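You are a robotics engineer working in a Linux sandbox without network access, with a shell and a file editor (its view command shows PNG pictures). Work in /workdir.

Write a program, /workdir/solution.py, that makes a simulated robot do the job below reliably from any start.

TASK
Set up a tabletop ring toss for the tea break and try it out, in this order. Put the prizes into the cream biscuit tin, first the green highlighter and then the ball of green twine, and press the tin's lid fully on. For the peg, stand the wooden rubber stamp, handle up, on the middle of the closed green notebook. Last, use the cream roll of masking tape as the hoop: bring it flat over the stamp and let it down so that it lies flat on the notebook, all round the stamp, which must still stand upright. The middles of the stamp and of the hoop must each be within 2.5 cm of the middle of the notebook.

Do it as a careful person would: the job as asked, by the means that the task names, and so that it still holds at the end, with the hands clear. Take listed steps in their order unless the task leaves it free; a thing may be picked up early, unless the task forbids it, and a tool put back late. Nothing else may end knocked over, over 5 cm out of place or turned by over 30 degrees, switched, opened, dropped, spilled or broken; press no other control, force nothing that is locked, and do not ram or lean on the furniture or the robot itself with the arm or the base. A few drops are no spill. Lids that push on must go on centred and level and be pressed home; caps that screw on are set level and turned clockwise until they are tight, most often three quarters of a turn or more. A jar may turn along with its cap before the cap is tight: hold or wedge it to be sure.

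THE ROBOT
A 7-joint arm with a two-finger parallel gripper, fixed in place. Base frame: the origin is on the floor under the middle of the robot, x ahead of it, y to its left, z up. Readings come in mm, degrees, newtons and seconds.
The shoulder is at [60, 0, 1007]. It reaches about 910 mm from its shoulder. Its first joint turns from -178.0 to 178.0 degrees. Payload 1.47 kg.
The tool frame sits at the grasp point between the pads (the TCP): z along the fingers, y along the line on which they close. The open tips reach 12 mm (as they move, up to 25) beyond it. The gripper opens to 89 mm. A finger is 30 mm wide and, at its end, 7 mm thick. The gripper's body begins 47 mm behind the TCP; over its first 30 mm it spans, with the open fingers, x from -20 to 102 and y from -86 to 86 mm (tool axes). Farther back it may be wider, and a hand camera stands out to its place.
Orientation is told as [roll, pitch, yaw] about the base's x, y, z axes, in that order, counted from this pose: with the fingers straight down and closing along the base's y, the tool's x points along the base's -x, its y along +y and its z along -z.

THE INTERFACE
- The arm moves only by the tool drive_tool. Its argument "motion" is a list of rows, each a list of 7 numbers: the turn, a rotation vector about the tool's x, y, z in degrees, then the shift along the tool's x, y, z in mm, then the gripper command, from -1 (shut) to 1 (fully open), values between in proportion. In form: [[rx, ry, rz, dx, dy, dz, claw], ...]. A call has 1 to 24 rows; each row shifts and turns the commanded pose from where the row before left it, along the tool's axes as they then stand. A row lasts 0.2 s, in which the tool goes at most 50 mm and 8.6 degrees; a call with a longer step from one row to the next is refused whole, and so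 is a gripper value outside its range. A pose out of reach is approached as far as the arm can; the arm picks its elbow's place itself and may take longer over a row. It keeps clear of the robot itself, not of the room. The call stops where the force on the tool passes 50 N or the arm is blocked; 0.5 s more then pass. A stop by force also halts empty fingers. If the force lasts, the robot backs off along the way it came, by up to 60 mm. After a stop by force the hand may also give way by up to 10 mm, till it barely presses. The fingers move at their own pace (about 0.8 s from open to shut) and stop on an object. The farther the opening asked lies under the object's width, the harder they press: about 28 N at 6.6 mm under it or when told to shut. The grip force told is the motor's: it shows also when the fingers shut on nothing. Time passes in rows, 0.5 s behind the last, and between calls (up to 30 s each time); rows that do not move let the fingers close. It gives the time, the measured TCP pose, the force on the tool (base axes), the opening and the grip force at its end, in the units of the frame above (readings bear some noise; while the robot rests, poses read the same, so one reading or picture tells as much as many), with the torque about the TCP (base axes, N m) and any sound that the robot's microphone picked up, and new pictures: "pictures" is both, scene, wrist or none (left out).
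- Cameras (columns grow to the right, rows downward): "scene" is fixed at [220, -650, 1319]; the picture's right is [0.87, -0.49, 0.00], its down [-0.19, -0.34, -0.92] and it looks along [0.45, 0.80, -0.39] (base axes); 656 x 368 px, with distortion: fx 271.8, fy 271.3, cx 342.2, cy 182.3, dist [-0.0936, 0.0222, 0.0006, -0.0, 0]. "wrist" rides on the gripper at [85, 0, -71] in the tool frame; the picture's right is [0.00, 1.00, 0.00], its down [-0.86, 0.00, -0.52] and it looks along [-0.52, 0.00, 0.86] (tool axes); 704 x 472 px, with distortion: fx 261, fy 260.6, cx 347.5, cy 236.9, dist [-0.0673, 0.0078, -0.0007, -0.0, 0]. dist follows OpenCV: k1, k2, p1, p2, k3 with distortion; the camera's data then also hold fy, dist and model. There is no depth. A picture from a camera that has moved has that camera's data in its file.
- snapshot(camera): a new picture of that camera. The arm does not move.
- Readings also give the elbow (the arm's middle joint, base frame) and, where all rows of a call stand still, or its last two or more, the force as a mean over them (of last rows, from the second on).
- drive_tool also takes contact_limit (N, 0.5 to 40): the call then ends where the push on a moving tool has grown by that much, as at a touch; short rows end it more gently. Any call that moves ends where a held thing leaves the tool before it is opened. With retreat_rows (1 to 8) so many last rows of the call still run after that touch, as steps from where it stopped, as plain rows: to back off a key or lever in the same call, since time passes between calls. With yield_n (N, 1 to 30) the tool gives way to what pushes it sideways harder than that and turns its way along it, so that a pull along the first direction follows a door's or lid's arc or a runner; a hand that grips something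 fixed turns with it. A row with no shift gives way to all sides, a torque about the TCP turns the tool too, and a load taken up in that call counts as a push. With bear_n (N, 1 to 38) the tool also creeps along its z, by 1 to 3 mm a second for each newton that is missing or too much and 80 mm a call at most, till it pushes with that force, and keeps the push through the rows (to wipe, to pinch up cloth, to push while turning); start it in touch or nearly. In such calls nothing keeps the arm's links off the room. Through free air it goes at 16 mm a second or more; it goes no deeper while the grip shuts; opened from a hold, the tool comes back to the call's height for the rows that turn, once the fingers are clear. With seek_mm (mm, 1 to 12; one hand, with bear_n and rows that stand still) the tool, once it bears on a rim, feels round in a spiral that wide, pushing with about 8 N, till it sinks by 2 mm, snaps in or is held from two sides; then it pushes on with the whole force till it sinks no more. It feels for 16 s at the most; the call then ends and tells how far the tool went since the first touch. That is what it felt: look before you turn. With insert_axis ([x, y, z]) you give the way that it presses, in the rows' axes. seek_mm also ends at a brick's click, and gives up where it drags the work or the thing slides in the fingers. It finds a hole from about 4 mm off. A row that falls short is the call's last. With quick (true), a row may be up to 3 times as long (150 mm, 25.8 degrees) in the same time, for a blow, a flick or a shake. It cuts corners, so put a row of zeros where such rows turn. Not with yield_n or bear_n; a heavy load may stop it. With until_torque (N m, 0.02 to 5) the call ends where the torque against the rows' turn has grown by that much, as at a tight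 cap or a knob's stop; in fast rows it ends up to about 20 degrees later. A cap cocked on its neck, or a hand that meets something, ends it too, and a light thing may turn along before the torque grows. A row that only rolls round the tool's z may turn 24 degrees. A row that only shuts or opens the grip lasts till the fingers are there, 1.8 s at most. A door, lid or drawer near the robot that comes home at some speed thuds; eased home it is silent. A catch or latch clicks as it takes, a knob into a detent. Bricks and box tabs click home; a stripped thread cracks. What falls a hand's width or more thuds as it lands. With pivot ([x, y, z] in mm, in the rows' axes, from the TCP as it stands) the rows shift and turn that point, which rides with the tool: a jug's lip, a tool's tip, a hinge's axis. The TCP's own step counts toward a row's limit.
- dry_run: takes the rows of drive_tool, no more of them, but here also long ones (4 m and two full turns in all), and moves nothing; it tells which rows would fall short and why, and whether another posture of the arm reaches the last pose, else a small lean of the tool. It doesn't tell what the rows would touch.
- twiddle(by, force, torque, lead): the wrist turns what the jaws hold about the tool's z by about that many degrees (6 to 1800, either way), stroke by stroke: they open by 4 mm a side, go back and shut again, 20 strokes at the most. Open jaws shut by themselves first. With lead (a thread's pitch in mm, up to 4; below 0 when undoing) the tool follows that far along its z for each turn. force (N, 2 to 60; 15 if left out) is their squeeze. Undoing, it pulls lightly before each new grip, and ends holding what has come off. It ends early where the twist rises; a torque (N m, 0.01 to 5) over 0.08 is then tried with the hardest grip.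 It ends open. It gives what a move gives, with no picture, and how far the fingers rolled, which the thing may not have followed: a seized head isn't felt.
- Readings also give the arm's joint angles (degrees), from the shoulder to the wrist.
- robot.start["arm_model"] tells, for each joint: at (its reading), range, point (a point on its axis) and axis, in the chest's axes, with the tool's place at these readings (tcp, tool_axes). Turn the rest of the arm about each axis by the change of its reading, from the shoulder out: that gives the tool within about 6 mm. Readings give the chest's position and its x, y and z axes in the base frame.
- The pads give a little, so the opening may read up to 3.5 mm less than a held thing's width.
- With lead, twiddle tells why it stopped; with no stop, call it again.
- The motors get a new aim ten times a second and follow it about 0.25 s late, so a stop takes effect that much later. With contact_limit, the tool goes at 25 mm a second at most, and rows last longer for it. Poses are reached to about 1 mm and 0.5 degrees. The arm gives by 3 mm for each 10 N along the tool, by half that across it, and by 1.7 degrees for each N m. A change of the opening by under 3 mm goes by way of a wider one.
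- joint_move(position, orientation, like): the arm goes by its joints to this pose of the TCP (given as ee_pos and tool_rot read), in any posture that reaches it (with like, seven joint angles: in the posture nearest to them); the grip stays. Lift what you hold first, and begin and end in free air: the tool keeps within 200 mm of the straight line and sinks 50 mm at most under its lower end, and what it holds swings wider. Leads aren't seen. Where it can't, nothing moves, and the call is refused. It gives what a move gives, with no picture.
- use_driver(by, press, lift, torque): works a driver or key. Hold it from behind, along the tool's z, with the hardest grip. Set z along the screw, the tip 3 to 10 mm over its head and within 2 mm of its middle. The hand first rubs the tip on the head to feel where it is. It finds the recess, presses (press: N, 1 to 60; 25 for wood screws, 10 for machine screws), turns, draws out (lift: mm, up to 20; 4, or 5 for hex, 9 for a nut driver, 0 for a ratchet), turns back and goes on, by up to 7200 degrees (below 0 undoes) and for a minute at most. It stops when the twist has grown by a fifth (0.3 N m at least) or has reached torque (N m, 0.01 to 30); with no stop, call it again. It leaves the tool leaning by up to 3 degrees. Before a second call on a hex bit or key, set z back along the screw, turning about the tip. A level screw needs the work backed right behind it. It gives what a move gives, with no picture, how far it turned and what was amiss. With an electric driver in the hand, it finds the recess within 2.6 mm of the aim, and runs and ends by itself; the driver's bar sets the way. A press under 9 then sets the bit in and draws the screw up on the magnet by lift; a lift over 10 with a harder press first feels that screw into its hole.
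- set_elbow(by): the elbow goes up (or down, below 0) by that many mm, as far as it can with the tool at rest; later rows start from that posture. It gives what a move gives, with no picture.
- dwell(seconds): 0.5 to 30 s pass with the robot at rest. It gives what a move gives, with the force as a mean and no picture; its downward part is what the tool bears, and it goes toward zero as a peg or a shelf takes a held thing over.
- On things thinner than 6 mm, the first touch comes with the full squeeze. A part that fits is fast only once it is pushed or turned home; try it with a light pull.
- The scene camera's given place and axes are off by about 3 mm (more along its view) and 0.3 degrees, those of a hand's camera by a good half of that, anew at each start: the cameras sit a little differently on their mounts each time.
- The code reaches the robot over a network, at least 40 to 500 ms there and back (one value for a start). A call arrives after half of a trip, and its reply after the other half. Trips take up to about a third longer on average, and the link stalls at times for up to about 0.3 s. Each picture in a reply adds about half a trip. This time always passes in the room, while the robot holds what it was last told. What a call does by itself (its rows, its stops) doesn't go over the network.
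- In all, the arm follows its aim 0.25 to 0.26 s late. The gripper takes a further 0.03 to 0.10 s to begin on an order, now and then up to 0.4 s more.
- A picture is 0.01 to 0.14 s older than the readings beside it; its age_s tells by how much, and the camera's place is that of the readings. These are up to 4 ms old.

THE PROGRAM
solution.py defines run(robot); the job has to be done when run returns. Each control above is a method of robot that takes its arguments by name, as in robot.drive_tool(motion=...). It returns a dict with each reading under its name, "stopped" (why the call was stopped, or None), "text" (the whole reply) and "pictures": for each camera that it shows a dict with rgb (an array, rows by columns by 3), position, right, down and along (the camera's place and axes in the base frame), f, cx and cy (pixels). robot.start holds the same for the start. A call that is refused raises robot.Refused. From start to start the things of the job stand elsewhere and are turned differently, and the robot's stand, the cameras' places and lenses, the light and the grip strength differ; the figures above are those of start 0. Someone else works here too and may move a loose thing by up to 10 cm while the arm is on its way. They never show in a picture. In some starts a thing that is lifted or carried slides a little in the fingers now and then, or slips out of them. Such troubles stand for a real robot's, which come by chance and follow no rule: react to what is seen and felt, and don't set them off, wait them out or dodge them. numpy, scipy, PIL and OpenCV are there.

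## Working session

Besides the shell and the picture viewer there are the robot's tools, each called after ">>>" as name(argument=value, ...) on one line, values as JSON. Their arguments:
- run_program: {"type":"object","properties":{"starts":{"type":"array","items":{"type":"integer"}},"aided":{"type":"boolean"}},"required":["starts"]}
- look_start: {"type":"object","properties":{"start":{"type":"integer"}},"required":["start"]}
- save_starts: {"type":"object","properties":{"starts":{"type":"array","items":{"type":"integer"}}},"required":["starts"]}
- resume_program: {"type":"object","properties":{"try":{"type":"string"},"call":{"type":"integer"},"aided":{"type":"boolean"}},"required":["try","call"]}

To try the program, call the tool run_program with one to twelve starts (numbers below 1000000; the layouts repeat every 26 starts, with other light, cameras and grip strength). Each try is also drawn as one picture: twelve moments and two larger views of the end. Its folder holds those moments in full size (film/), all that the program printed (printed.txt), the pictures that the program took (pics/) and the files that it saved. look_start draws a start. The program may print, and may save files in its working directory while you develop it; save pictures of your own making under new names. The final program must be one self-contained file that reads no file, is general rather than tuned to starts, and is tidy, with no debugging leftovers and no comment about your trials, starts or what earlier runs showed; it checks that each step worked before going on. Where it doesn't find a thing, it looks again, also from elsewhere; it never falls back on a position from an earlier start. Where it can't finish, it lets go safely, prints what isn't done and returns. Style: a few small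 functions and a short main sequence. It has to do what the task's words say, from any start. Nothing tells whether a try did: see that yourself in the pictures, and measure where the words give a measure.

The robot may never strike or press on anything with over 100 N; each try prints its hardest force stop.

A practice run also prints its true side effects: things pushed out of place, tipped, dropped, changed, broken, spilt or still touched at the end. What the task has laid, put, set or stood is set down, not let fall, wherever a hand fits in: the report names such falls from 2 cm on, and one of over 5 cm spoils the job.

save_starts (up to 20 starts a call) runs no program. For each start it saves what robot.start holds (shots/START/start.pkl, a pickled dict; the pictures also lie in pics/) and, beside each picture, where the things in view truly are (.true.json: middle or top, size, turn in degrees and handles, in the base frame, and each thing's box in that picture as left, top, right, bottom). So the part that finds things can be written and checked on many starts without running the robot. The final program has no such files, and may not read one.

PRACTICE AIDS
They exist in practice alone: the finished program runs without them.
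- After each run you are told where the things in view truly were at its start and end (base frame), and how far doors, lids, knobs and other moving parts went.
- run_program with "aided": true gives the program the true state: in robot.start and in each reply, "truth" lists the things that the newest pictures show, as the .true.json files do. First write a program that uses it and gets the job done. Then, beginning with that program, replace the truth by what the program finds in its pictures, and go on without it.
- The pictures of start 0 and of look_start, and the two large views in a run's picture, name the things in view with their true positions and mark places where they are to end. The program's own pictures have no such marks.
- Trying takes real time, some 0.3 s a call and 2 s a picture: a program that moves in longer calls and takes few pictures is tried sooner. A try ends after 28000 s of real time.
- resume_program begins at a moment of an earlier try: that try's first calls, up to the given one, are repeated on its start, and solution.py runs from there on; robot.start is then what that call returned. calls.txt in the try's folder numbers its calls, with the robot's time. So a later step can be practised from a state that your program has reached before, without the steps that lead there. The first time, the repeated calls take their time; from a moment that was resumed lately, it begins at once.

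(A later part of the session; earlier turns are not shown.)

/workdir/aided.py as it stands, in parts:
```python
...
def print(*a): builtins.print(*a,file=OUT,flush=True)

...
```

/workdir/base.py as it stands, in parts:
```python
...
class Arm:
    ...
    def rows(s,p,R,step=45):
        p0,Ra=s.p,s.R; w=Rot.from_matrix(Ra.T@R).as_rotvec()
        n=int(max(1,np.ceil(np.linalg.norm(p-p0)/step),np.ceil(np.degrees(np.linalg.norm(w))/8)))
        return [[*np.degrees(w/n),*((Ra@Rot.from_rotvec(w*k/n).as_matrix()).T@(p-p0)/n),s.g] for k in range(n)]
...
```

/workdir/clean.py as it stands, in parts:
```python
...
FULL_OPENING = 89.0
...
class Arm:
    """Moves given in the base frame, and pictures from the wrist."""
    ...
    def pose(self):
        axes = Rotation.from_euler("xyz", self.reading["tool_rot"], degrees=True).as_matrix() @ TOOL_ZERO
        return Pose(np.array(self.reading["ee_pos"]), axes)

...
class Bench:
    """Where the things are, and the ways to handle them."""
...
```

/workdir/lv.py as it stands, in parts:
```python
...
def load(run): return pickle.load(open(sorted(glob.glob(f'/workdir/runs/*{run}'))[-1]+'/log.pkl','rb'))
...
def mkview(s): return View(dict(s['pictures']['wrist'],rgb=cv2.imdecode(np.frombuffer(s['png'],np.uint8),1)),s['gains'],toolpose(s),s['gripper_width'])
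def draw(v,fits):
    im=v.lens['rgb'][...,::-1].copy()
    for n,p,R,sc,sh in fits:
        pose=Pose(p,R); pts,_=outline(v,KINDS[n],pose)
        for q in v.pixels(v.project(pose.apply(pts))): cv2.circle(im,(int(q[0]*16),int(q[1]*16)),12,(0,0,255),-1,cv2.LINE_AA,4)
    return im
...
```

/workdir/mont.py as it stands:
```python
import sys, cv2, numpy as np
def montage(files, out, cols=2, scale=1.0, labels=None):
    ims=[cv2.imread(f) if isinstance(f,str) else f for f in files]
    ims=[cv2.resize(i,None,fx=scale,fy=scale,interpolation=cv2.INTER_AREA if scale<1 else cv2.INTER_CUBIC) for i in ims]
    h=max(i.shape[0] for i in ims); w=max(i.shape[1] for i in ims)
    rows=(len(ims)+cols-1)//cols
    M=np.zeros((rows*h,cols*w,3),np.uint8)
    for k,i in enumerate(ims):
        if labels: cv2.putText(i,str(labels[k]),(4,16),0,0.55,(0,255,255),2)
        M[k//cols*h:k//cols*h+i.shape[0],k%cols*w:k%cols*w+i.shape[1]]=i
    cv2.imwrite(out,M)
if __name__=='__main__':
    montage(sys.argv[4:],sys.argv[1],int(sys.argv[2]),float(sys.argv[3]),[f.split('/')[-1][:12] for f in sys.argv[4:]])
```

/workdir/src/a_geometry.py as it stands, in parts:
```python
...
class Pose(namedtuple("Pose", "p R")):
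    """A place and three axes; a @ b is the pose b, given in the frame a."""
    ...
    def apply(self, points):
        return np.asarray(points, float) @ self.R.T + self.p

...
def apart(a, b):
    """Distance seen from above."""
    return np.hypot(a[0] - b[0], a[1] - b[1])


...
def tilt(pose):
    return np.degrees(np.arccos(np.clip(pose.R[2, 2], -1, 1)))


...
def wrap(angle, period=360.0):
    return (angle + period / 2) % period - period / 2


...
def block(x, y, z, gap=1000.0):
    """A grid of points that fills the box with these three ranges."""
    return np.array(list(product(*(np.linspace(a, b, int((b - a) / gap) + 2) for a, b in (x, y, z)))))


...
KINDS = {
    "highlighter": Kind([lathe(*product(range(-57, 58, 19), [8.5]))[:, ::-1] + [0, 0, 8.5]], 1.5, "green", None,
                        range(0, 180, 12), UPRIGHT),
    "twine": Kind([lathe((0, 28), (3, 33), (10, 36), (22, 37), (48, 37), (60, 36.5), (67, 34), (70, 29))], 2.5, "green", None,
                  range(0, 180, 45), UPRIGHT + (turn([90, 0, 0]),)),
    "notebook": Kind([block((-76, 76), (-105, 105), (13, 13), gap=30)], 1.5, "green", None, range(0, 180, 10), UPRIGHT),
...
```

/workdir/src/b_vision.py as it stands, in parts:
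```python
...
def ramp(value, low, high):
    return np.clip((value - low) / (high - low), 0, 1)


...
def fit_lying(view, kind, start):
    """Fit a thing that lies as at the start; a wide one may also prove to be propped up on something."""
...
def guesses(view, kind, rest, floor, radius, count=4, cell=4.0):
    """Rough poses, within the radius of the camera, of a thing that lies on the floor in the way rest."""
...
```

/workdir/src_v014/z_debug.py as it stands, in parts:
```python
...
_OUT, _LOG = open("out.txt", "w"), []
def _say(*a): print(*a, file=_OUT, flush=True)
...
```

```bash
cd /workdir && cat > src/z_drop.py <<'E'


# ---- practice only: let things fall on purpose, to exercise the recovery
_NAMES = {'highlighter':'highlighter','twine':'ball of twine','tin':'biscuit tin','lid':'lid','stamp':'rubber stamp','notebook':'notebook','tape':'masking tape'}
class _S: bench = None; plan = None; rng = None; left = {}
_rise0, _drive1, _binit0, _view1 = Bench.rise, Arm.drive, Bench.__init__, Arm.view
def _binit(self, robot):
    _binit0(self, robot); _S.bench = self; _S.left = dict(DROPS)
    _S.rng = np.random.default_rng(SEED + int(robot.start["pictures"]["wrist"]["rgb"][::7, ::7].sum()))
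    snap0 = robot.snapshot
    def snap(**kw):
        r = snap0(**kw); _S.truth = r.get("truth"); return r
    robot.snapshot = snap
def _rise(self):
    if self.held and _inspect.currentframe().f_back.f_code.co_name == "pick" and _S.left.get(self.held, 0) > 0:
        _S.plan = (_S.rng.choice(["rise", "travel", "come_down", "touch_down"], p=PHASES), _S.rng.random() ** POWER)
    _rise0(self)
def _dropdrive(self, rows, **kw):
    b = _S.bench
    names = [f.function for f in _inspect.stack(0)[1:8]]
    phase = "touch_down" if "touch_down" in names else next((p for p in ("rise", "travel", "come_down") if p in names), None)
    if not (b and b.held and _S.plan and phase == _S.plan[0] and (len(rows) > 1 or phase == "rise") and "put_back" not in names):
        return _drive1(self, rows, **kw)
    k = int(_S.plan[1] * min(len(rows), 14 if phase == "touch_down" else 99)); _S.plan = None; _S.left[b.held] -= 1
    claw = min(1, 2 * (self.width + 16) / FULL_OPENING - 1)
    motion = [[*map(float, r), -1] for r in rows[:k]] + [[*map(float, r), claw] for r in rows[k:k + 2]]
    self.reading = self.robot.drive_tool(motion=motion)
    _say("DROP", b.held, phase, k, "of", len(rows), self.reading["ee_pos"]); print("DROP", b.held, phase, k, "of", len(rows))
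    self.reading = self.robot.drive_tool(motion=[[0, 0, 0, 0, 0, 0, -1]])
    self.reading["stopped"] = "dropped for the test"
    return False
def _tview(self):
    v = _view1(self); b = _S.bench; T = getattr(_S, "truth", None) or []
    T = T["things"] if isinstance(T, dict) else T
    _LOG[-1][1]["truth"] = T
    for t in T:
        if b and any(t["name"] == _NAMES[n] for n in b.fallen): _say("      TRUE", t["name"], t["centre"], "yaw", t["yaw"], "tilt", t["tilt"])
    return v
Bench.__init__, Bench.rise, Arm.drive, Arm.view = _binit, _rise, _dropdrive, _tview
STEPS = {k: v for i, (k, v) in enumerate(STEPS.items()) if i in ONLY}
E
cat > build.sh <<'E'
#!/bin/bash
# build.sh [final | 'python config for the drop test']
cd /workdir; cat src/[a-f]_*.py > clean.py
if [ "$1" = final ]; then cp clean.py solution.py
elif [ -n "$1" ]; then (cat clean.py src/z_debug.py; echo "SEED, POWER, PHASES = 0, 1, [0.2, 0.45, 0.25, 0.1]"; echo "$1"; cat src/z_drop.py) > solution.py
else cat clean.py src/z_debug.py > solution.py; fi
python3 -c "import ast;ast.parse(open('solution.py').read())"; wc -l clean.py
E
./build.sh 'DROPS, ONLY = {"stamp": 2}, (3,)'
```

```text
984 clean.py
```

>>> run_program(starts=[2,4,11,18,22,7], aided=true)

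```text
start 2: the program ran to its end; ended at 66 s after 39 calls; force stops 0; side effects: rubber stamp was let fall 3 cm into its place; picture: runs/016_start2/film.png
truly, at the start (base frame, mm): highlighter middle [187.0, 380.0, 758.0], turned 37.0 degrees; biscuit tin middle [422.0, 476.0, 792.0], turned -38.0 degrees; ball of twine middle [273.0, 366.0, 785.0], turned 45.0 degrees; rubber stamp middle [543.0, 361.0, 789.0], turned -45.0 degrees; notebook middle [463.0, 189.0, 756.0], turned -138.0 degrees; masking tape middle [668.0, -99.0, 762.0], turned -179.0 degrees
truly, at the end (base frame, mm): highlighter middle [187.0, 380.0, 758.0], turned 37.0 degrees; biscuit tin middle [422.0, 476.0, 792.0], turned -38.0 degrees; ball of twine middle [273.0, 366.0, 785.0], turned 45.0 degrees; rubber stamp middle [473.0, 188.0, 802.0], turned -109.0 degrees; notebook middle [463.0, 189.0, 756.0], turned -138.0 degrees; masking tape middle [668.0, -99.0, 762.0], turned -179.0 degrees; order card middle [707.0, 212.0, 750.0], turned -43.0 degrees; ink pad middle [816.0, 102.0, 757.0], turned -45.0 degrees
truly, parts that move: desk fan speed dial turns from 0 (shut) to 120 (open) degrees: 0 at the start, 0 to 0 on the way, 0 at the end; desk fan vanes turns from 0 (shut) to 180 (open) degrees: -0 at the start, -0 to -0 on the way, -0 at the end; ink pad lid turns from 0 (shut) to 180 (open) degrees: 180 at the start, 180 to 180 on the way, 180 at the end; kitchen scale tare button slides from 0 (shut) to 2 (open) mm: -0 at the start, -0 to -0 on the way, -0 at the end
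DROP stamp travel 11 of 12
Trying again: dropped for the test
The ring toss is set up and tried out.

start 4: the program ran to its end; ended at 117 s after 75 calls; force stops 0; side effects: none; picture: runs/016_start4/film.png
truly, at the start (base frame, mm): highlighter middle [410.0, 355.0, 758.0], turned 28.0 degrees; biscuit tin middle [600.0, 290.0, 792.0], turned -90.0 degrees; ball of twine middle [342.0, 229.0, 785.0], turned 85.0 degrees; rubber stamp middle [750.0, -127.0, 789.0], turned -90.0 degrees; notebook middle [457.0, 21.0, 756.0], turned 13.0 degrees; masking tape middle [382.0, -298.0, 762.0], turned 159.0 degrees
truly, at the end (base frame, mm): highlighter middle [410.0, 355.0, 758.0], turned 28.0 degrees; biscuit tin middle [600.0, 290.0, 792.0], turned -90.0 degrees; ball of twine middle [342.0, 229.0, 785.0], turned 85.0 degrees; rubber stamp middle [459.0, 22.0, 802.0], turned -135.0 degrees; notebook middle [457.0, 21.0, 756.0], turned 13.0 degrees; masking tape middle [382.0, -298.0, 762.0], turned 159.0 degrees; order card middle [600.0, -150.0, 750.0], turned -88.0 degrees; ink pad middle [599.0, -305.0, 757.0], turned -90.0 degrees; desk fan speed dial middle [815.0, 110.0, 797.0], turned to 0.0 degrees (shut 0.0, open 120.0); round sticker middle [746.0, -197.0, 751.0], turned -90.0 degrees; ink pad lid middle [671.0, -305.0, 752.0], turned to 180.0 degrees (shut 0.0, open 180.0); round sticker middle [746.0, -235.0, 751.0], turned -90.0 degrees; desk fan vanes middle [843.0, 110.0, 1015.0], turned to -0.0 degrees (shut 0.0, open 180.0)
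truly, parts that move: desk fan vanes turns from 0 (shut) to 180 (open) degrees: -0 at the start, -0 to -0 on the way, -0 at the end; desk fan speed dial turns from 0 (shut) to 120 (open) degrees: 0 at the start, 0 to 0 on the way, 0 at the end; ink pad lid turns from 0 (shut) to 180 (open) degrees: 180 at the start, 180 to 180 on the way, 180 at the end; kitchen scale tare button slides from 0 (shut) to 2 (open) mm: -0 at the start, -0 to -0 on the way, -0 at the end
DROP stamp travel 7 of 10
Trying again: dropped for the test
DROP stamp rise 1 of 2
Trying again: dropped for the test
The ring toss is set up and tried out.

start 11: the program ran to its end; ended at 117 s after 77 calls; force stops 0; side effects: none; picture: runs/016_start11/film.png
truly, at the start (base frame, mm): highlighter middle [472.0, 34.0, 758.0], turned -93.0 degrees; biscuit tin middle [726.0, 59.0, 792.0], turned -163.0 degrees; ball of twine middle [532.0, 151.0, 785.0], turned 176.0 degrees; rubber stamp middle [879.0, -79.0, 789.0], turned -90.0 degrees; notebook middle [571.0, -238.0, 756.0], turned 13.0 degrees; masking tape middle [496.0, -543.0, 762.0], turned 31.0 degrees; lid middle [600.0, 310.0, 767.0], turned -90.0 degrees
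truly, at the end (base frame, mm): highlighter middle [472.0, 34.0, 758.0], turned -93.0 degrees; biscuit tin middle [726.0, 59.0, 792.0], turned -163.0 degrees; ball of twine middle [532.0, 151.0, 785.0], turned 176.0 degrees; rubber stamp middle [574.0, -237.0, 802.0], turned -75.0 degrees; notebook middle [571.0, -238.0, 756.0], turned 13.0 degrees; masking tape middle [496.0, -543.0, 762.0], turned 31.0 degrees; order card middle [750.0, -350.0, 750.0], turned -88.0 degrees; ink pad middle [749.0, -505.0, 757.0], turned -90.0 degrees
truly, parts that move: desk fan speed dial turns from 0 (shut) to 120 (open) degrees: 0 at the start, 0 to 0 on the way, 0 at the end; desk fan vanes turns from 0 (shut) to 180 (open) degrees: -0 at the start, -0 to -0 on the way, -0 at the end; top green box blank left dust flap turns from 90 (shut) to 0 (open) degrees: 0 at the start, 0 to 0 on the way, 0 at the end; top green box blank left back hook flap turns from 90 (shut) to 0 (open) degrees: -0 at the start, -0 to -0 on the way, -0 at the end; green box blank left dust flap turns from 90 (shut) to 0 (open) degrees: 0 at the start, 0 to 0 on the way, 0 at the end; green box blank left dust flap turns from 90 (shut) to 0 (open) degrees: 0 at the start, 0 to 0 on the way, 0 at the end; kitchen scale tare button slides from 0 (shut) to 2 (open) mm: -0 at the start, -0 to -0 on the way, -0 at the end; green box blank left dust flap turns from 90 (shut) to 0 (open) degrees: 0 at the start, 0 to 0 on the way, 0 at the end
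DROP stamp rise 0 of 2
Trying again: dropped for the test
DROP stamp travel 1 of 11
Trying again: dropped for the test
The ring toss is set up and tried out.

start 18: the program ran to its end; ended at 112 s after 69 calls; force stops 0; side effects: none; picture: runs/016_start18/film.png
truly, at the start (base frame, mm): highlighter middle [410.0, 439.0, 758.0], turned -4.0 degrees; biscuit tin middle [619.0, 362.0, 792.0], turned 24.0 degrees; ball of twine middle [354.0, 355.0, 785.0], turned 110.0 degrees; rubber stamp middle [738.0, -16.0, 789.0], turned -90.0 degrees; notebook middle [388.0, 155.0, 756.0], turned 4.0 degrees; masking tape middle [429.0, -209.0, 762.0], turned 147.0 degrees; order card middle [600.0, -50.0, 750.0], turned -88.0 degrees; ink pad middle [599.0, -205.0, 757.0], turned -90.0 degrees
truly, at the end (base frame, mm): highlighter middle [410.0, 439.0, 758.0], turned -4.0 degrees; biscuit tin middle [619.0, 362.0, 792.0], turned 24.0 degrees; ball of twine middle [354.0, 355.0, 785.0], turned 110.0 degrees; rubber stamp middle [391.0, 153.0, 802.0], turned 151.0 degrees; notebook middle [388.0, 155.0, 756.0], turned 4.0 degrees; masking tape middle [429.0, -209.0, 762.0], turned 147.0 degrees; order card middle [600.0, -50.0, 750.0], turned -88.0 degrees; ink pad middle [599.0, -205.0, 757.0], turned -90.0 degrees
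truly, parts that move: desk fan vanes turns from 0 (shut) to 180 (open) degrees: -0 at the start, -0 to -0 on the way, -0 at the end; ink pad lid turns from 0 (shut) to 180 (open) degrees: 180 at the start, 180 to 180 on the way, 180 at the end; kitchen scale tare button slides from 0 (shut) to 2 (open) mm: -0 at the start, -0 to -0 on the way, -0 at the end; desk fan speed dial turns from 0 (shut) to 120 (open) degrees: 0 at the start, 0 to 0 on the way, 0 at the end
DROP stamp travel 5 of 11
Trying again: dropped for the test
DROP stamp travel 6 of 7
Trying again: dropped for the test
The ring toss is set up and tried out.

start 22: the program ran to its end; ended at 316 s after 178 calls; force stops 0; side effects: stamp tipped; stamp was dropped, not set down; rubber stamp was let fall 6 cm into its place; picture: runs/016_start22/film.png
truly, at the start (base frame, mm): highlighter middle [350.0, 418.0, 758.0], turned 175.0 degrees; biscuit tin middle [565.0, 316.0, 792.0], turned -95.0 degrees; ball of twine middle [389.0, 267.0, 785.0], turned -164.0 degrees; rubber stamp middle [729.0, -79.0, 789.0], turned -90.0 degrees; notebook middle [434.0, 57.0, 756.0], turned 96.0 degrees; masking tape middle [342.0, -158.0, 762.0], turned -22.0 degrees; order card middle [550.0, -100.0, 750.0], turned -88.0 degrees; ink pad middle [549.0, -255.0, 757.0], turned -90.0 degrees; ink pad lid middle [621.0, -255.0, 752.0], turned to 180.0 degrees (shut 0.0, open 180.0); round sticker middle [696.0, -147.0, 751.0], turned -90.0 degrees; round sticker middle [696.0, -185.0, 751.0], turned -90.0 degrees; round sticker middle [696.0, -223.0, 751.0], turned -90.0 degrees; backing card of the stickers middle [715.0, -185.0, 750.0], turned -90.0 degrees; marker pen middle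 [580.0, -370.0, 759.0], turned -2.0 degrees; round sticker middle [734.0, -147.0, 751.0], turned -90.0 degrees; round sticker middle [734.0, -185.0, 751.0], turned -90.0 degrees
truly, at the end (base frame, mm): highlighter middle [350.0, 418.0, 758.0], turned 175.0 degrees; biscuit tin middle [565.0, 316.0, 792.0], turned -95.0 degrees; ball of twine middle [389.0, 267.0, 785.0], turned -164.0 degrees; rubber stamp middle [673.0, -31.0, 766.0], turned -94.0 degrees; notebook middle [434.0, 57.0, 756.0], turned 96.0 degrees; masking tape middle [342.0, -158.0, 762.0], turned -22.0 degrees; desk fan vanes middle [793.0, 160.0, 1015.0], turned to -0.0 degrees (shut 0.0, open 180.0); order card middle [550.0, -100.0, 750.0], turned -88.0 degrees
truly, parts that move: ink pad lid turns from 0 (shut) to 180 (open) degrees: 180 at the start, 180 to 180 on the way, 180 at the end; desk fan vanes turns from 0 (shut) to 180 (open) degrees: -0 at the start, -0 to -0 on the way, -0 at the end; desk fan speed dial turns from 0 (shut) to 120 (open) degrees: 0 at the start, 0 to 0 on the way, 0 at the end; kitchen scale tare button slides from 0 (shut) to 2 (open) mm: -0 at the start, -0 to -0 on the way, -0 at the end
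DROP stamp travel 0 of 10
Trying again: dropped for the test
DROP stamp travel 4 of 10
Trying again: dropped for the test
Trying again: the arm fell short
Trying again: the arm fell short
Trying again: the arm fell short
Trying again: the arm fell short
Trying again: the arm fell short
Trying again: the arm fell short
Trying again: the arm fell short
Trying again: the arm fell short
Trying again: the arm fell short
Trying again: the arm fell short
Trying again: the arm fell short
Trying again: the arm fell short
Trying again: the arm fell short
Not done: stand the stamp on the notebook

start 7: the program ran to its end; ended at 357 s after 186 calls; force stops 0; side effects: stamp tipped; stamp was dropped, not set down; rubber stamp was let fall 9 cm into its place; picture: runs/016_start7/film.png
truly, at the start (base frame, mm): highlighter middle [235.0, 392.0, 758.0], turned 34.0 degrees; biscuit tin middle [428.0, 463.0, 792.0], turned -38.0 degrees; ball of twine middle [314.0, 289.0, 785.0], turned -159.0 degrees; rubber stamp middle [594.0, 519.0, 789.0], turned -45.0 degrees; notebook middle [491.0, 200.0, 756.0], turned 118.0 degrees; masking tape middle [741.0, -92.0, 762.0], turned -44.0 degrees; desk fan vanes middle [730.0, 533.0, 1015.0], turned to -0.0 degrees (shut 0.0, open 180.0)
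truly, at the end (base frame, mm): highlighter middle [235.0, 392.0, 758.0], turned 34.0 degrees; biscuit tin middle [427.0, 464.0, 792.0], turned -38.0 degrees; ball of twine middle [314.0, 289.0, 785.0], turned -159.0 degrees; rubber stamp middle [541.0, 396.0, 772.0], turned 74.0 degrees; notebook middle [491.0, 200.0, 756.0], turned 118.0 degrees; masking tape middle [741.0, -92.0, 762.0], turned -44.0 degrees
truly, parts that move: desk fan vanes turns from 0 (shut) to 180 (open) degrees: -0 at the start, -0 to -0 on the way, -0 at the end; desk fan speed dial turns from 0 (shut) to 120 (open) degrees: 0 at the start, 0 to 0 on the way, 0 at the end; top green box blank left dust flap turns from 90 (shut) to 0 (open) degrees: 0 at the start, 0 to 0 on the way, 0 at the end; top green box blank left back hook flap turns from 90 (shut) to 0 (open) degrees: -0 at the start, -0 to -0 on the way, -0 at the end; green box blank left back hook flap turns from 90 (shut) to 0 (open) degrees: -0 at the start, -0 to -0 on the way, -0 at the end; green box blank left back hook flap turns from 90 (shut) to 0 (open) degrees: -0 at the start, -0 to -0 on the way, -0 at the end; green box blank left back hook flap turns from 90 (shut) to 0 (open) degrees: -0 at the start, -0 to -0 on the way, -0 at the end; top green box blank tuck flap turns from 90 (shut) to 0 (open) degrees: -0.1 at the start, -0.1 to -0.1 on the way, -0.1 at the end
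DROP stamp travel 8 of 12
Trying again: dropped for the test
Trying again: the arm fell short
Trying again: the arm fell short
Trying again: the arm fell short
Trying again: the arm fell short
Trying again: the arm fell short
Trying again: the arm fell short
Trying again: the arm fell short
Trying again: the arm fell short
Trying again: the arm fell short
Trying again: the arm fell short
Trying again: the arm fell short
Trying again: the arm fell short
Trying again: the arm fell short
Trying again: the arm fell short
Not done: stand the stamp on the notebook
```

```bash
cd /workdir && cat > ev.sh <<'E'
#!/bin/bash
# ev.sh RUN [n] : the events of a run
grep -E "DROP|MISHAP|TRUE|search|best_grasp|touch_down [a-z]+ |reach|heard|>grip|Trace" runs/$1/out.txt | sed -E 's/ F\[[^]]*\]//; s/out of reach, approached as far as the arm can/REACH/; s/ cpu 0\..//' | uniq | cut -c1-${3:-170} | head -${2:-40}
E
chmod +x ev.sh; ./ev.sh 016_start2 30 | tail -n +8; grep -A12 DROP runs/016_start2/out.txt | cut -c1-150;  ./ev.sh 016_start22 42 200| tail -n +19; ./ev.sh 016_start7 26 200| tail -n +10; for s in 4 11 18; do ./ev.sh 016_start$s | grep -E "TRUE|search st|best_g|touch" | uniq; done
```

```text
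    best_grasp stamp cost 4.6 choice 9
  t38.2 stand_stamp>move>pick>grip>_dropdrive n1 p[541.4, 355.1, 819.5] w31.1 f27.8 q[14, 26, 22, 124, 6, 3, -26] e1246  
DROP stamp travel 11 of 12 [458.1, 185.3, 858.0]
MISHAP dropped for the test
MISHAP stopped in row 4: the held thing left the tool; the commanded pose is now the measured one
    search stamp True [480.8 208.  798.4] tilt 109
    search stamp True [473.5 187.6 763. ] tilt 0
DROP stamp travel 11 of 12 [458.1, 185.3, 858.0]
MISHAP dropped for the test
  t47.5 travel>go>_dropdrive n11 p[468.2, 207.8, 866.4] F[0.2, 0.2, 1.2] w0.1 f22.8 q[28, -2, 4, 143, -54, 26, 92] e1301 STOP ['stopped in row 4: the 
MISHAP stopped in row 4: the held thing left the tool; the commanded pose is now the measured one
  t49.9 unwind>_dropdrive n7 p[435.4, 191.3, 1169.5] F[0.1, -0.8, 0.2] w0.1 f22.9 q[35, -26, 3, 117, -24, 71, 57] e1294  
  t55.1 travel>go>_dropdrive n8 p[410.8, 163.5, 913.3] F[-0.6, -0.4, 0.4] w88.8 f0.0 q[30, -21, -5, 151, -3, 37, 3] e1299  
  t56.0 travel>go>_dropdrive n1 p[412.4, 161.6, 911.3] F[0.5, 0.4, 0.0] w88.8 f0.0 q[30, -20, -5, 151, -3, 36, 2] e1299  
  VIEW 8 stand_stamp>move>seen_in_place>find>_tview
      refit notebook score 0.82 share 1.00 at [462.4 185.  750. ] moved [-0.2  0.   0. ] turned 0.0 tilt 0.0
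  t58.4 travel>go>_dropdrive n6 p[474.2, 308.9, 928.5] F[-0.8, 0.5, -0.5] w88.8 f0.0 q[36, -2, 0, 135, 0, 23, 0] e1303  
  t59.3 travel>go>_dropdrive n1 p[476.9, 308.9, 927.8] F[0.1, 0.1, -0.6] w88.8 f0.0 q[36, -1, 0, 134, 0, 23, 0] e1301  
  VIEW 9 stand_stamp>move>seen_in_place>find>_tview
      refit stamp score 0.00 share 1.00 at [542.8 359.4 750. ] moved [0. 0. 0.] turned 0.0 tilt 0.0
  t71.8 stand_stamp>move>pick>grip>_dropdrive n1 p[727.7, -82.0, 818.8] w30.9 f27.7 q[7, 36, -15, 106, -5, 11, 25] e1215  
DROP stamp travel 4 of 10 [565.9, 1.5, 856.4]
MISHAP dropped for the test
      TRUE rubber stamp [673.0, -31.0, 766.0] yaw -94.0 tilt 89
    search stamp False 
      TRUE rubber stamp [673.0, -31.0, 766.0] yaw -94.0 tilt 89
    search stamp False 
      TRUE rubber stamp [673.0, -31.0, 766.0] yaw -94.0 tilt 89
    search stamp True [637.1 -26.1 765.4] tilt 90 cpu 3.4
      TRUE rubber stamp [673.0, -31.0, 766.0] yaw -94.0 tilt 89
    best_grasp stamp cost 78.1 choice 2
  t112.8 travel>go>_dropdrive n7 p[693.0, -29.5, 898.2] w54.9 f0.1 q[-2, 62, -2, 32, 2, 103, 0] e1100  ['REACH: row 7 (row 7: the arm is stretched; short by 15.0 mm and 4.0 degrees)']
  t113.7 travel>go>_dropdrive n1 p[693.1, -29.5, 898.6] w54.9 f0.0 q[-2, 62, -2, 32, 2, 103, 0] e1100  ['REACH: row 1 (row 1: the arm is stretched; short by 11.0 mm and 4.0 degrees)']
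MISHAP the arm fell short
      TRUE rubber stamp [673.0, -31.0, 766.0] yaw -94.0 tilt 89
    search stamp False 
      TRUE rubber stamp [673.0, -31.0, 766.0] yaw -94.0 tilt 89
    best_grasp stamp cost 82.0 choice 2
  t131.0 travel>go>_dropdrive n7 p[692.3, -28.5, 901.0] w54.7 f0.0 q[-4, 64, 4, 28, -3, 105, 2] e1089  ['REACH: row 7 (row 7: the arm is stretched; short by 13.0 mm and 3.0 degrees)']
  t132.0 travel>go>_dropdrive n1 p[692.8, -28.6, 900.2] w54.7 f0.1 q[-3, 67, 4, 22, -3, 108, 2] e1075  ['REACH: row 1 (row 1: the arm is stretched; short by 13.0 mm and 3.0 degrees)']
MISHAP the arm fell short
      TRUE rubber stamp [673.0, -31.0, 766.0] yaw -94.0 tilt 89
    search stamp False 
      TRUE rubber stamp [673.0, -31.0, 766.0] yaw -94.0 tilt 89
DROP stamp travel 8 of 12 [507.5, 275.7, 856.4]
MISHAP dropped for the test
      TRUE rubber stamp [541.0, 396.0, 772.0] yaw 74.0 tilt 108
    search stamp False 
      TRUE rubber stamp [541.0, 396.0, 772.0] yaw 74.0 tilt 108
    search stamp False 
      TRUE rubber stamp [541.0, 396.0, 772.0] yaw 74.0 tilt 108
    search stamp False  cpu 3.4
      TRUE rubber stamp [541.0, 396.0, 772.0] yaw 74.0 tilt 108
    search stamp False  cpu 4.6
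      TRUE rubber stamp [541.0, 396.0, 772.0] yaw 74.0 tilt 108
    search stamp True [530.6 361.7 785.4] tilt 109 cpu 3.3
      TRUE rubber stamp [541.0, 396.0, 772.0] yaw 74.0 tilt 108
    best_grasp stamp cost 420.5 choice 3
  t115.6 travel>go>_dropdrive n10 p[535.0, 409.2, 904.6] w54.9 f0.1 q[50, 65, -24, 27, 12, 108, -30] e1086  ['REACH: row 9 (row 9: the arm is stretched; short by 7.0 mm and 3.0 degrees)']
  t116.6 travel>go>_dropdrive n2 p[534.5, 408.1, 904.3] w54.9 f0.1 q[50, 66, -23, 26, 11, 108, -30] e1085  ['REACH: row 1 (row 1: the arm is stretched; short by 12.0 mm and 5.0 degrees)']
MISHAP the arm fell short
    search stamp True [ 749.6 -123.6  750. ] tilt 0 cpu 2.4
    best_grasp stamp cost 4.2 choice 6
      TRUE rubber stamp [538.0, -16.0, 802.0] yaw -112.0 tilt 0
    search stamp True [537.2 -14.  763. ] tilt 0
      TRUE rubber stamp [538.0, -16.0, 802.0] yaw -112.0 tilt 0
    best_grasp stamp cost 4.6 choice 3
      TRUE rubber stamp [538.0, -16.0, 802.0] yaw -112.0 tilt 0
      TRUE rubber stamp [613.0, -19.0, 766.0] yaw -90.0 tilt 89
    search stamp False 
      TRUE rubber stamp [613.0, -19.0, 766.0] yaw -90.0 tilt 89
    search stamp True [573.4 -16.6 765.4] tilt 90
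      TRUE rubber stamp [613.0, -19.0, 766.0] yaw -90.0 tilt 89
    best_grasp stamp cost 13.5 choice 2
      TRUE rubber stamp [613.0, -19.0, 766.0] yaw -90.0 tilt 89
    touch_down stamp -2.9
    search stamp True [879.  -80.3 750. ] tilt 0 cpu 2.6
    best_grasp stamp cost 8.1 choice 7
      TRUE rubber stamp [879.0, -80.0, 789.0] yaw -90.0 tilt 0
    search stamp False 
      TRUE rubber stamp [879.0, -80.0, 789.0] yaw -90.0 tilt 0
    search stamp True [879.2 -81.2 750. ] tilt 0
      TRUE rubber stamp [879.0, -80.0, 789.0] yaw -90.0 tilt 0
    best_grasp stamp cost 8.4 choice 11
      TRUE rubber stamp [879.0, -80.0, 789.0] yaw -90.0 tilt 0
      TRUE rubber stamp [878.0, -69.0, 789.0] yaw -89.0 tilt 0
    search stamp False 
      TRUE rubber stamp [878.0, -69.0, 789.0] yaw -89.0 tilt 0
    search stamp True [878.7 -70.4 750. ] tilt 0
      TRUE rubber stamp [878.0, -69.0, 789.0] yaw -89.0 tilt 0
    best_grasp stamp cost 7.5 choice 7
      TRUE rubber stamp [878.0, -69.0, 789.0] yaw -89.0 tilt 0
    touch_down stamp 0.2
    search stamp True [740.5 -16.4 750. ] tilt 0 cpu 2.7
    best_grasp stamp cost 9.5 choice 12
      TRUE rubber stamp [566.0, 46.0, 789.0] yaw -71.0 tilt 0
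    search stamp True [567.   45.7 750. ] tilt 0
      TRUE rubber stamp [566.0, 46.0, 789.0] yaw -71.0 tilt 0
    best_grasp stamp cost 7.4 choice 6
      TRUE rubber stamp [566.0, 46.0, 789.0] yaw -71.0 tilt 0
      TRUE rubber stamp [407.0, 145.0, 802.0] yaw -103.0 tilt 0
    search stamp True [407.8 145.3 763. ] tilt 0
      TRUE rubber stamp [407.0, 145.0, 802.0] yaw -103.0 tilt 0
    best_grasp stamp cost 24.7 choice 12
      TRUE rubber stamp [407.0, 145.0, 802.0] yaw -103.0 tilt 0
    touch_down stamp 0.3
```

```bash
cd /workdir && cat > dbg9.py <<'E'
from lv import *
ims=[];lab=[]
for run in ('016_start22','016_start7','016_start4'):
    L=load(run); n=0
    for i,(t,s) in enumerate(L):
        T=[x for x in s.get('truth',[]) if x['name']=='rubber stamp' and x['tilt']>45]
        if not T or 'survey' in t or n>=2: continue
        n+=1; T=T[0]; v=mkview(s); K=KINDS['stamp']; out=[]
        for ri,rest in enumerate(K.rests):
            for g in guesses(v,K,rest,763 if T['centre'][2]>775 else 750,240):
                f=fit_lying(v,K,g); out.append((round(f.score,2),ri,round(apart(g.apply([0,0,39]),T['centre'])),round(apart(f.pose.apply([0,0,39]),T['centre'])),f))
        out.sort(key=lambda x:-x[0]); print(run,i,t[-20:],T['centre'],v.eye.p.round(),[o[:4] for o in out[:7]])
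        f=out[0][4]; ims.append(draw(v,[('stamp',f.pose.p,f.pose.R,0,0)])); lab.append(f'{run} {i}')
montage(ims,'/workdir/v/a.png',3,0.8,lab)
E
python3 dbg9.py
```

```text
016_start22 14 in_place>find>_tview [673.0, -31.0, 766.0] [ 471.   67. 1070.] []Traceback (most recent call last):
  File "/workdir/dbg9.py", line 13, in <module>
    f=out[0][4]; ims.append(draw(v,[('stamp',f.pose.p,f.pose.R,0,0)])); lab.append(f'{run} {i}')
      ~~~^^^
IndexError: list index out of range
```

View /workdir/v/a.png

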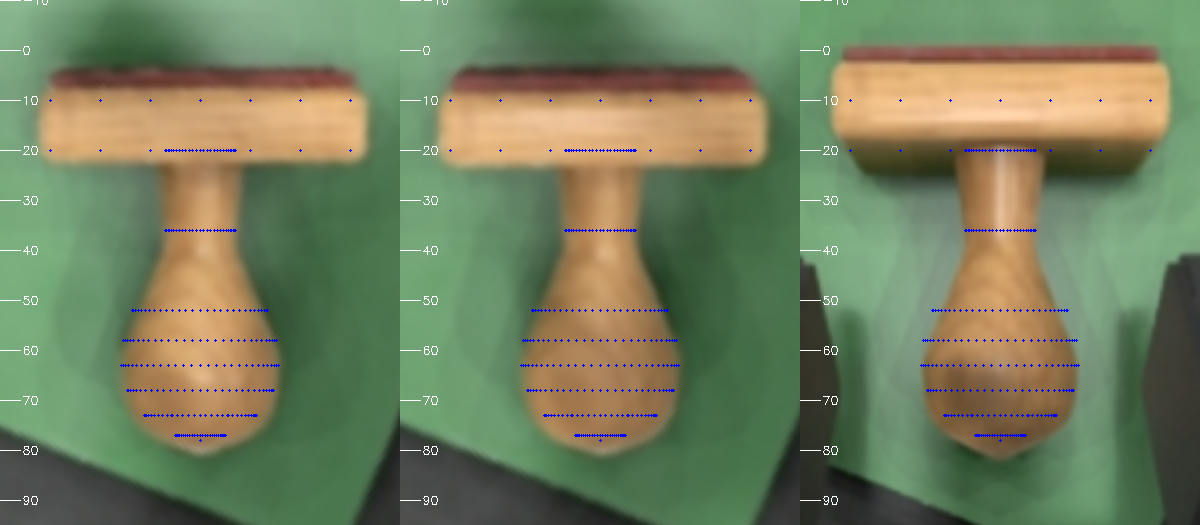

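```bash
cd /workdir && sed -i "s/        f=out\[0\]\[4\]; ims.append(draw(v,\[('stamp',f.pose.p,f.pose.R,0,0)\]))/        ims.append(draw(v,[('stamp',o[4].pose.p,o[4].pose.R,0,0) for o in out[:1]]))/" dbg9.py && python3 dbg9.py
```

```text
016_start22 14 in_place>find>_tview [673.0, -31.0, 766.0] [ 471.   67. 1070.] []
016_start22 15 in_place>find>_tview [673.0, -31.0, 766.0] [ 5.530e+02 -1.000e+00  1.069e+03] [(0.47, 1, 4, 8), (0.45, 0, 7, 9), (0.45, 2, 11, 10), (0.41, 2, 32, 29), (0.37, 0, 7, 7), (0.35, 0, 7, 6), (0.34, 2, 2, 8)]
016_start7 8 in_place>find>_tview [541.0, 396.0, 772.0] [ 486.  204. 1070.] [(0.54, 2, 35, 33), (0.4, 0, 14, 14), (0.4, 2, 38, 23), (0.39, 0, 14, 14), (0.36, 1, 45, 44), (0.35, 0, 14, 14), (0.3, 1, 25, 24)]
016_start7 9 in_place>find>_tview [541.0, 396.0, 772.0] [ 492.  265. 1070.] [(0.53, 0, 5, 6), (0.41, 2, 37, 43), (0.32, 0, 5, 6), (0.32, 2, 7, 8), (0.3, 1, 17, 17), (0.28, 0, 5, 7), (0.22, 2, 14, 12)]
016_start4 13 in_place>find>_tview [613.0, -19.0, 766.0] [ 487.   24. 1071.] [(0.52, 1, 6, 5), (0.18, 0, 38, 36), (0.14, 0, 38, 36), (0.1, 0, 38, 40)]
016_start4 14 in_place>find>_tview [613.0, -19.0, 766.0] [ 533.  -14. 1069.] [(0.99, 1, 5, 2), (0.5, 2, 1, 1), (0.38, 0, 1, 5), (0.32, 2, 6, 6), (0.3, 2, 28, 22), (0.29, 0, 1, 5), (0.27, 0, 1, 3)]
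```

View /workdir/v/a.png

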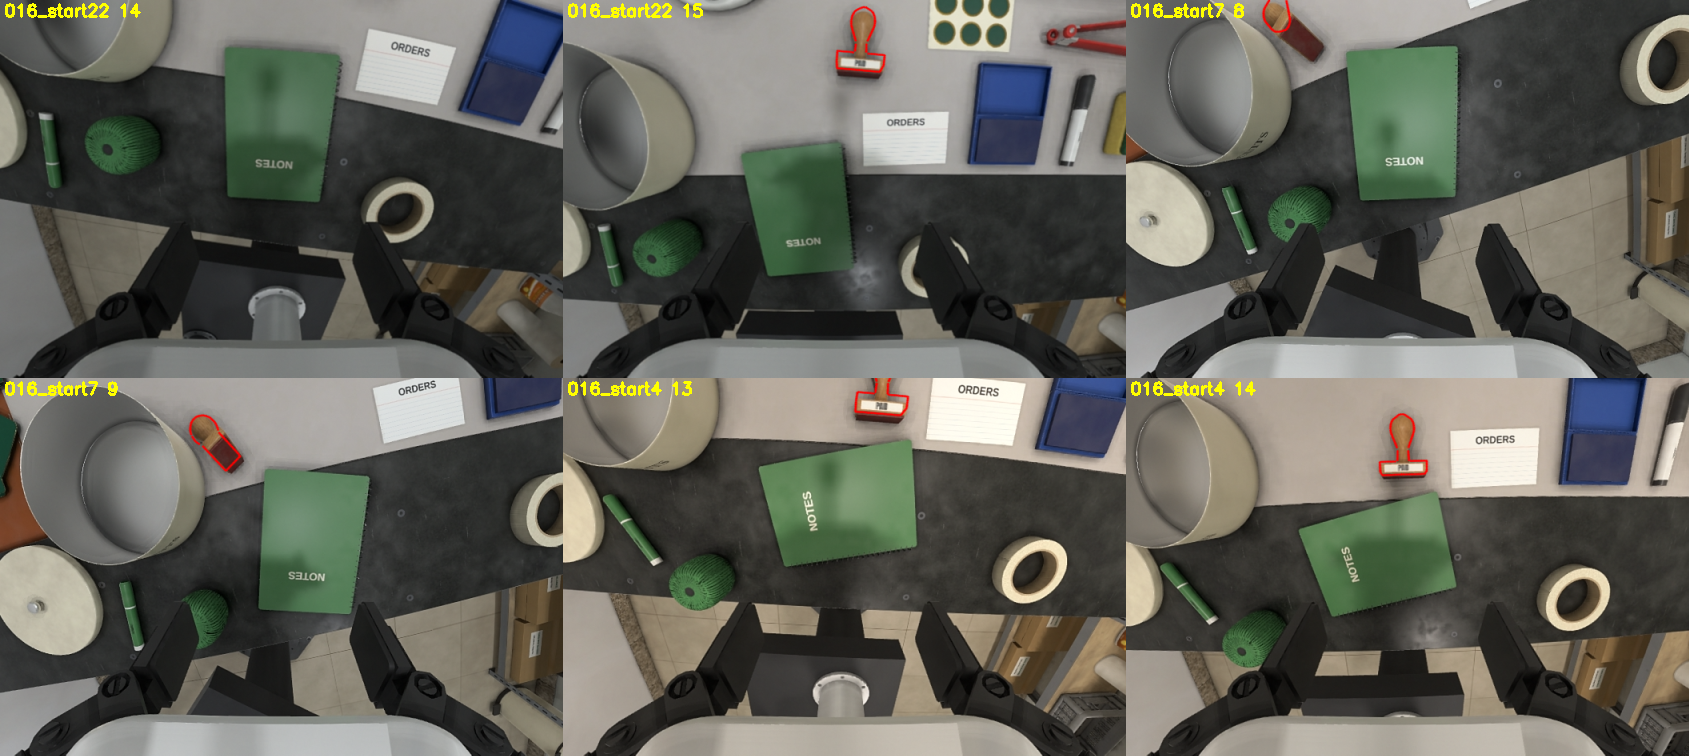

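```bash
cd /workdir && cat > dbg9.py <<'E'
from lv import *
import sys
def remap(v,mode):
    hue,saturation,value=cv2.split(cv2.cvtColor(v.rgb,cv2.COLOR_RGB2HSV)); lit=ramp(value*saturation,0.015,0.04)
    if mode=='wide': v.maps['wood']=np.float32(ramp(abs(wrap(hue-13)),25.5,22.5)*ramp(saturation,0.2,0.45)*ramp(saturation,0.8,0.7)*lit)
    return v
K=KINDS['stamp']; ball,neck,blk=K.parts
def b(x,y,z0,z1): return block((-x,x),(-y,y),(z0,z1),gap=12)
V={'old':('old',K),'w6':('wide',K),'w2':('wide',K._replace(parts=[ball,neck,np.vstack([b(30,14,6,18),b(28,12,1,2)])])),'w3':('wide',K._replace(parts=[ball,neck,b(29.5,14,2,18)]))}
up=[];ly=[];sv=[]
for d in sorted(glob.glob('runs/01[456]_*')):
    L=pickle.load(open(d+'/log.pkl','rb')); n=0; first=True
    for t,s in L:
        T=[x for x in s.get('truth',[]) if x['name']=='rubber stamp' and x['tilt']>45]
        if T and 'check_load' not in t and n<7: ly.append((d,t,s,T[0])); n+=1
        for f in s['fits']:
            if f[0]=='stamp' and f[3]>0.6 and f[2][2,2]>0.9 and 'check_load' not in t:
                up.append((s,Pose(f[1],f[2])))
                if first: sv.append((d,[x[1] for x in L[:3]],f[1])); first=False
print(len(up),len(ly),len(sv))
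for name,(mode,k) in V.items():
    su=[fit_lying(remap(mkview(s),mode),k,p) for s,p in up[::2]]; sc=np.array([x.score for x in su]); dd=np.array([apart(x.pose.p,p.p) for x,(s,p) in zip(su,up[::2])])
    out=[]
    for d,t,s,T in ly:
        v=remap(mkview(s),mode); best=(0,999,0)
        for rest in k.rests:
            for g in guesses(v,k,rest,763 if T['centre'][2]>775 else 750,320):
                f=fit_lying(v,k,g)
                if f.share>0.4: best=max(best,(f.score,apart(f.pose.apply([0,0,39]),T['centre']),tilt(f.pose)))
        out.append('%.2f%s'%(best[0],'' if best[1]<8 and abs(best[2]-T['tilt'])<8 else '!'))
    print(name,'up %.3f'%sc.mean(),np.sort(sc)[:4].round(2),'dxy %.1f %.1f'%(dd.mean(),dd.max()),'| lying',' '.join(out))
E
OMP_NUM_THREADS=1 python3 dbg9.py
```

```text
163 20 24
old up 0.995 [0.94 0.96 0.96 0.97] dxy 0.5 1.4 | lying 0.00! 0.47 0.81 0.85 0.00! 0.98 0.00! 0.52 0.99 1.00 0.79 0.87 0.99 0.40! 0.53! 0.61 0.48! 0.00! 0.00! 0.00!
w6 up 0.995 [0.94 0.96 0.96 0.98] dxy 0.5 1.4 | lying 0.00! 0.88 0.87 0.88 0.38! 0.98 0.00! 0.77 0.80 0.81 0.87 0.87 0.99 0.99 0.99 0.81 1.00 0.00! 0.00! 0.57!
w2 up 0.995 [0.94 0.96 0.96 0.98] dxy 0.5 1.4 | lying 0.00! 0.87 0.87 0.84 0.28! 0.96 0.00! 0.95 0.99 0.99 0.98 0.89 0.99 1.00 0.98 0.75 1.00 0.00! 0.00! 0.41!
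w3 up 0.992 [0.9  0.92 0.94 0.94] dxy 0.6 1.7 | lying 0.00! 0.86 0.86 0.84 0.32! 0.98 0.00! 0.95 0.99 1.00 0.98 0.78 0.99 0.98 0.96 0.74 1.00 0.00! 0.00! 0.41!
```

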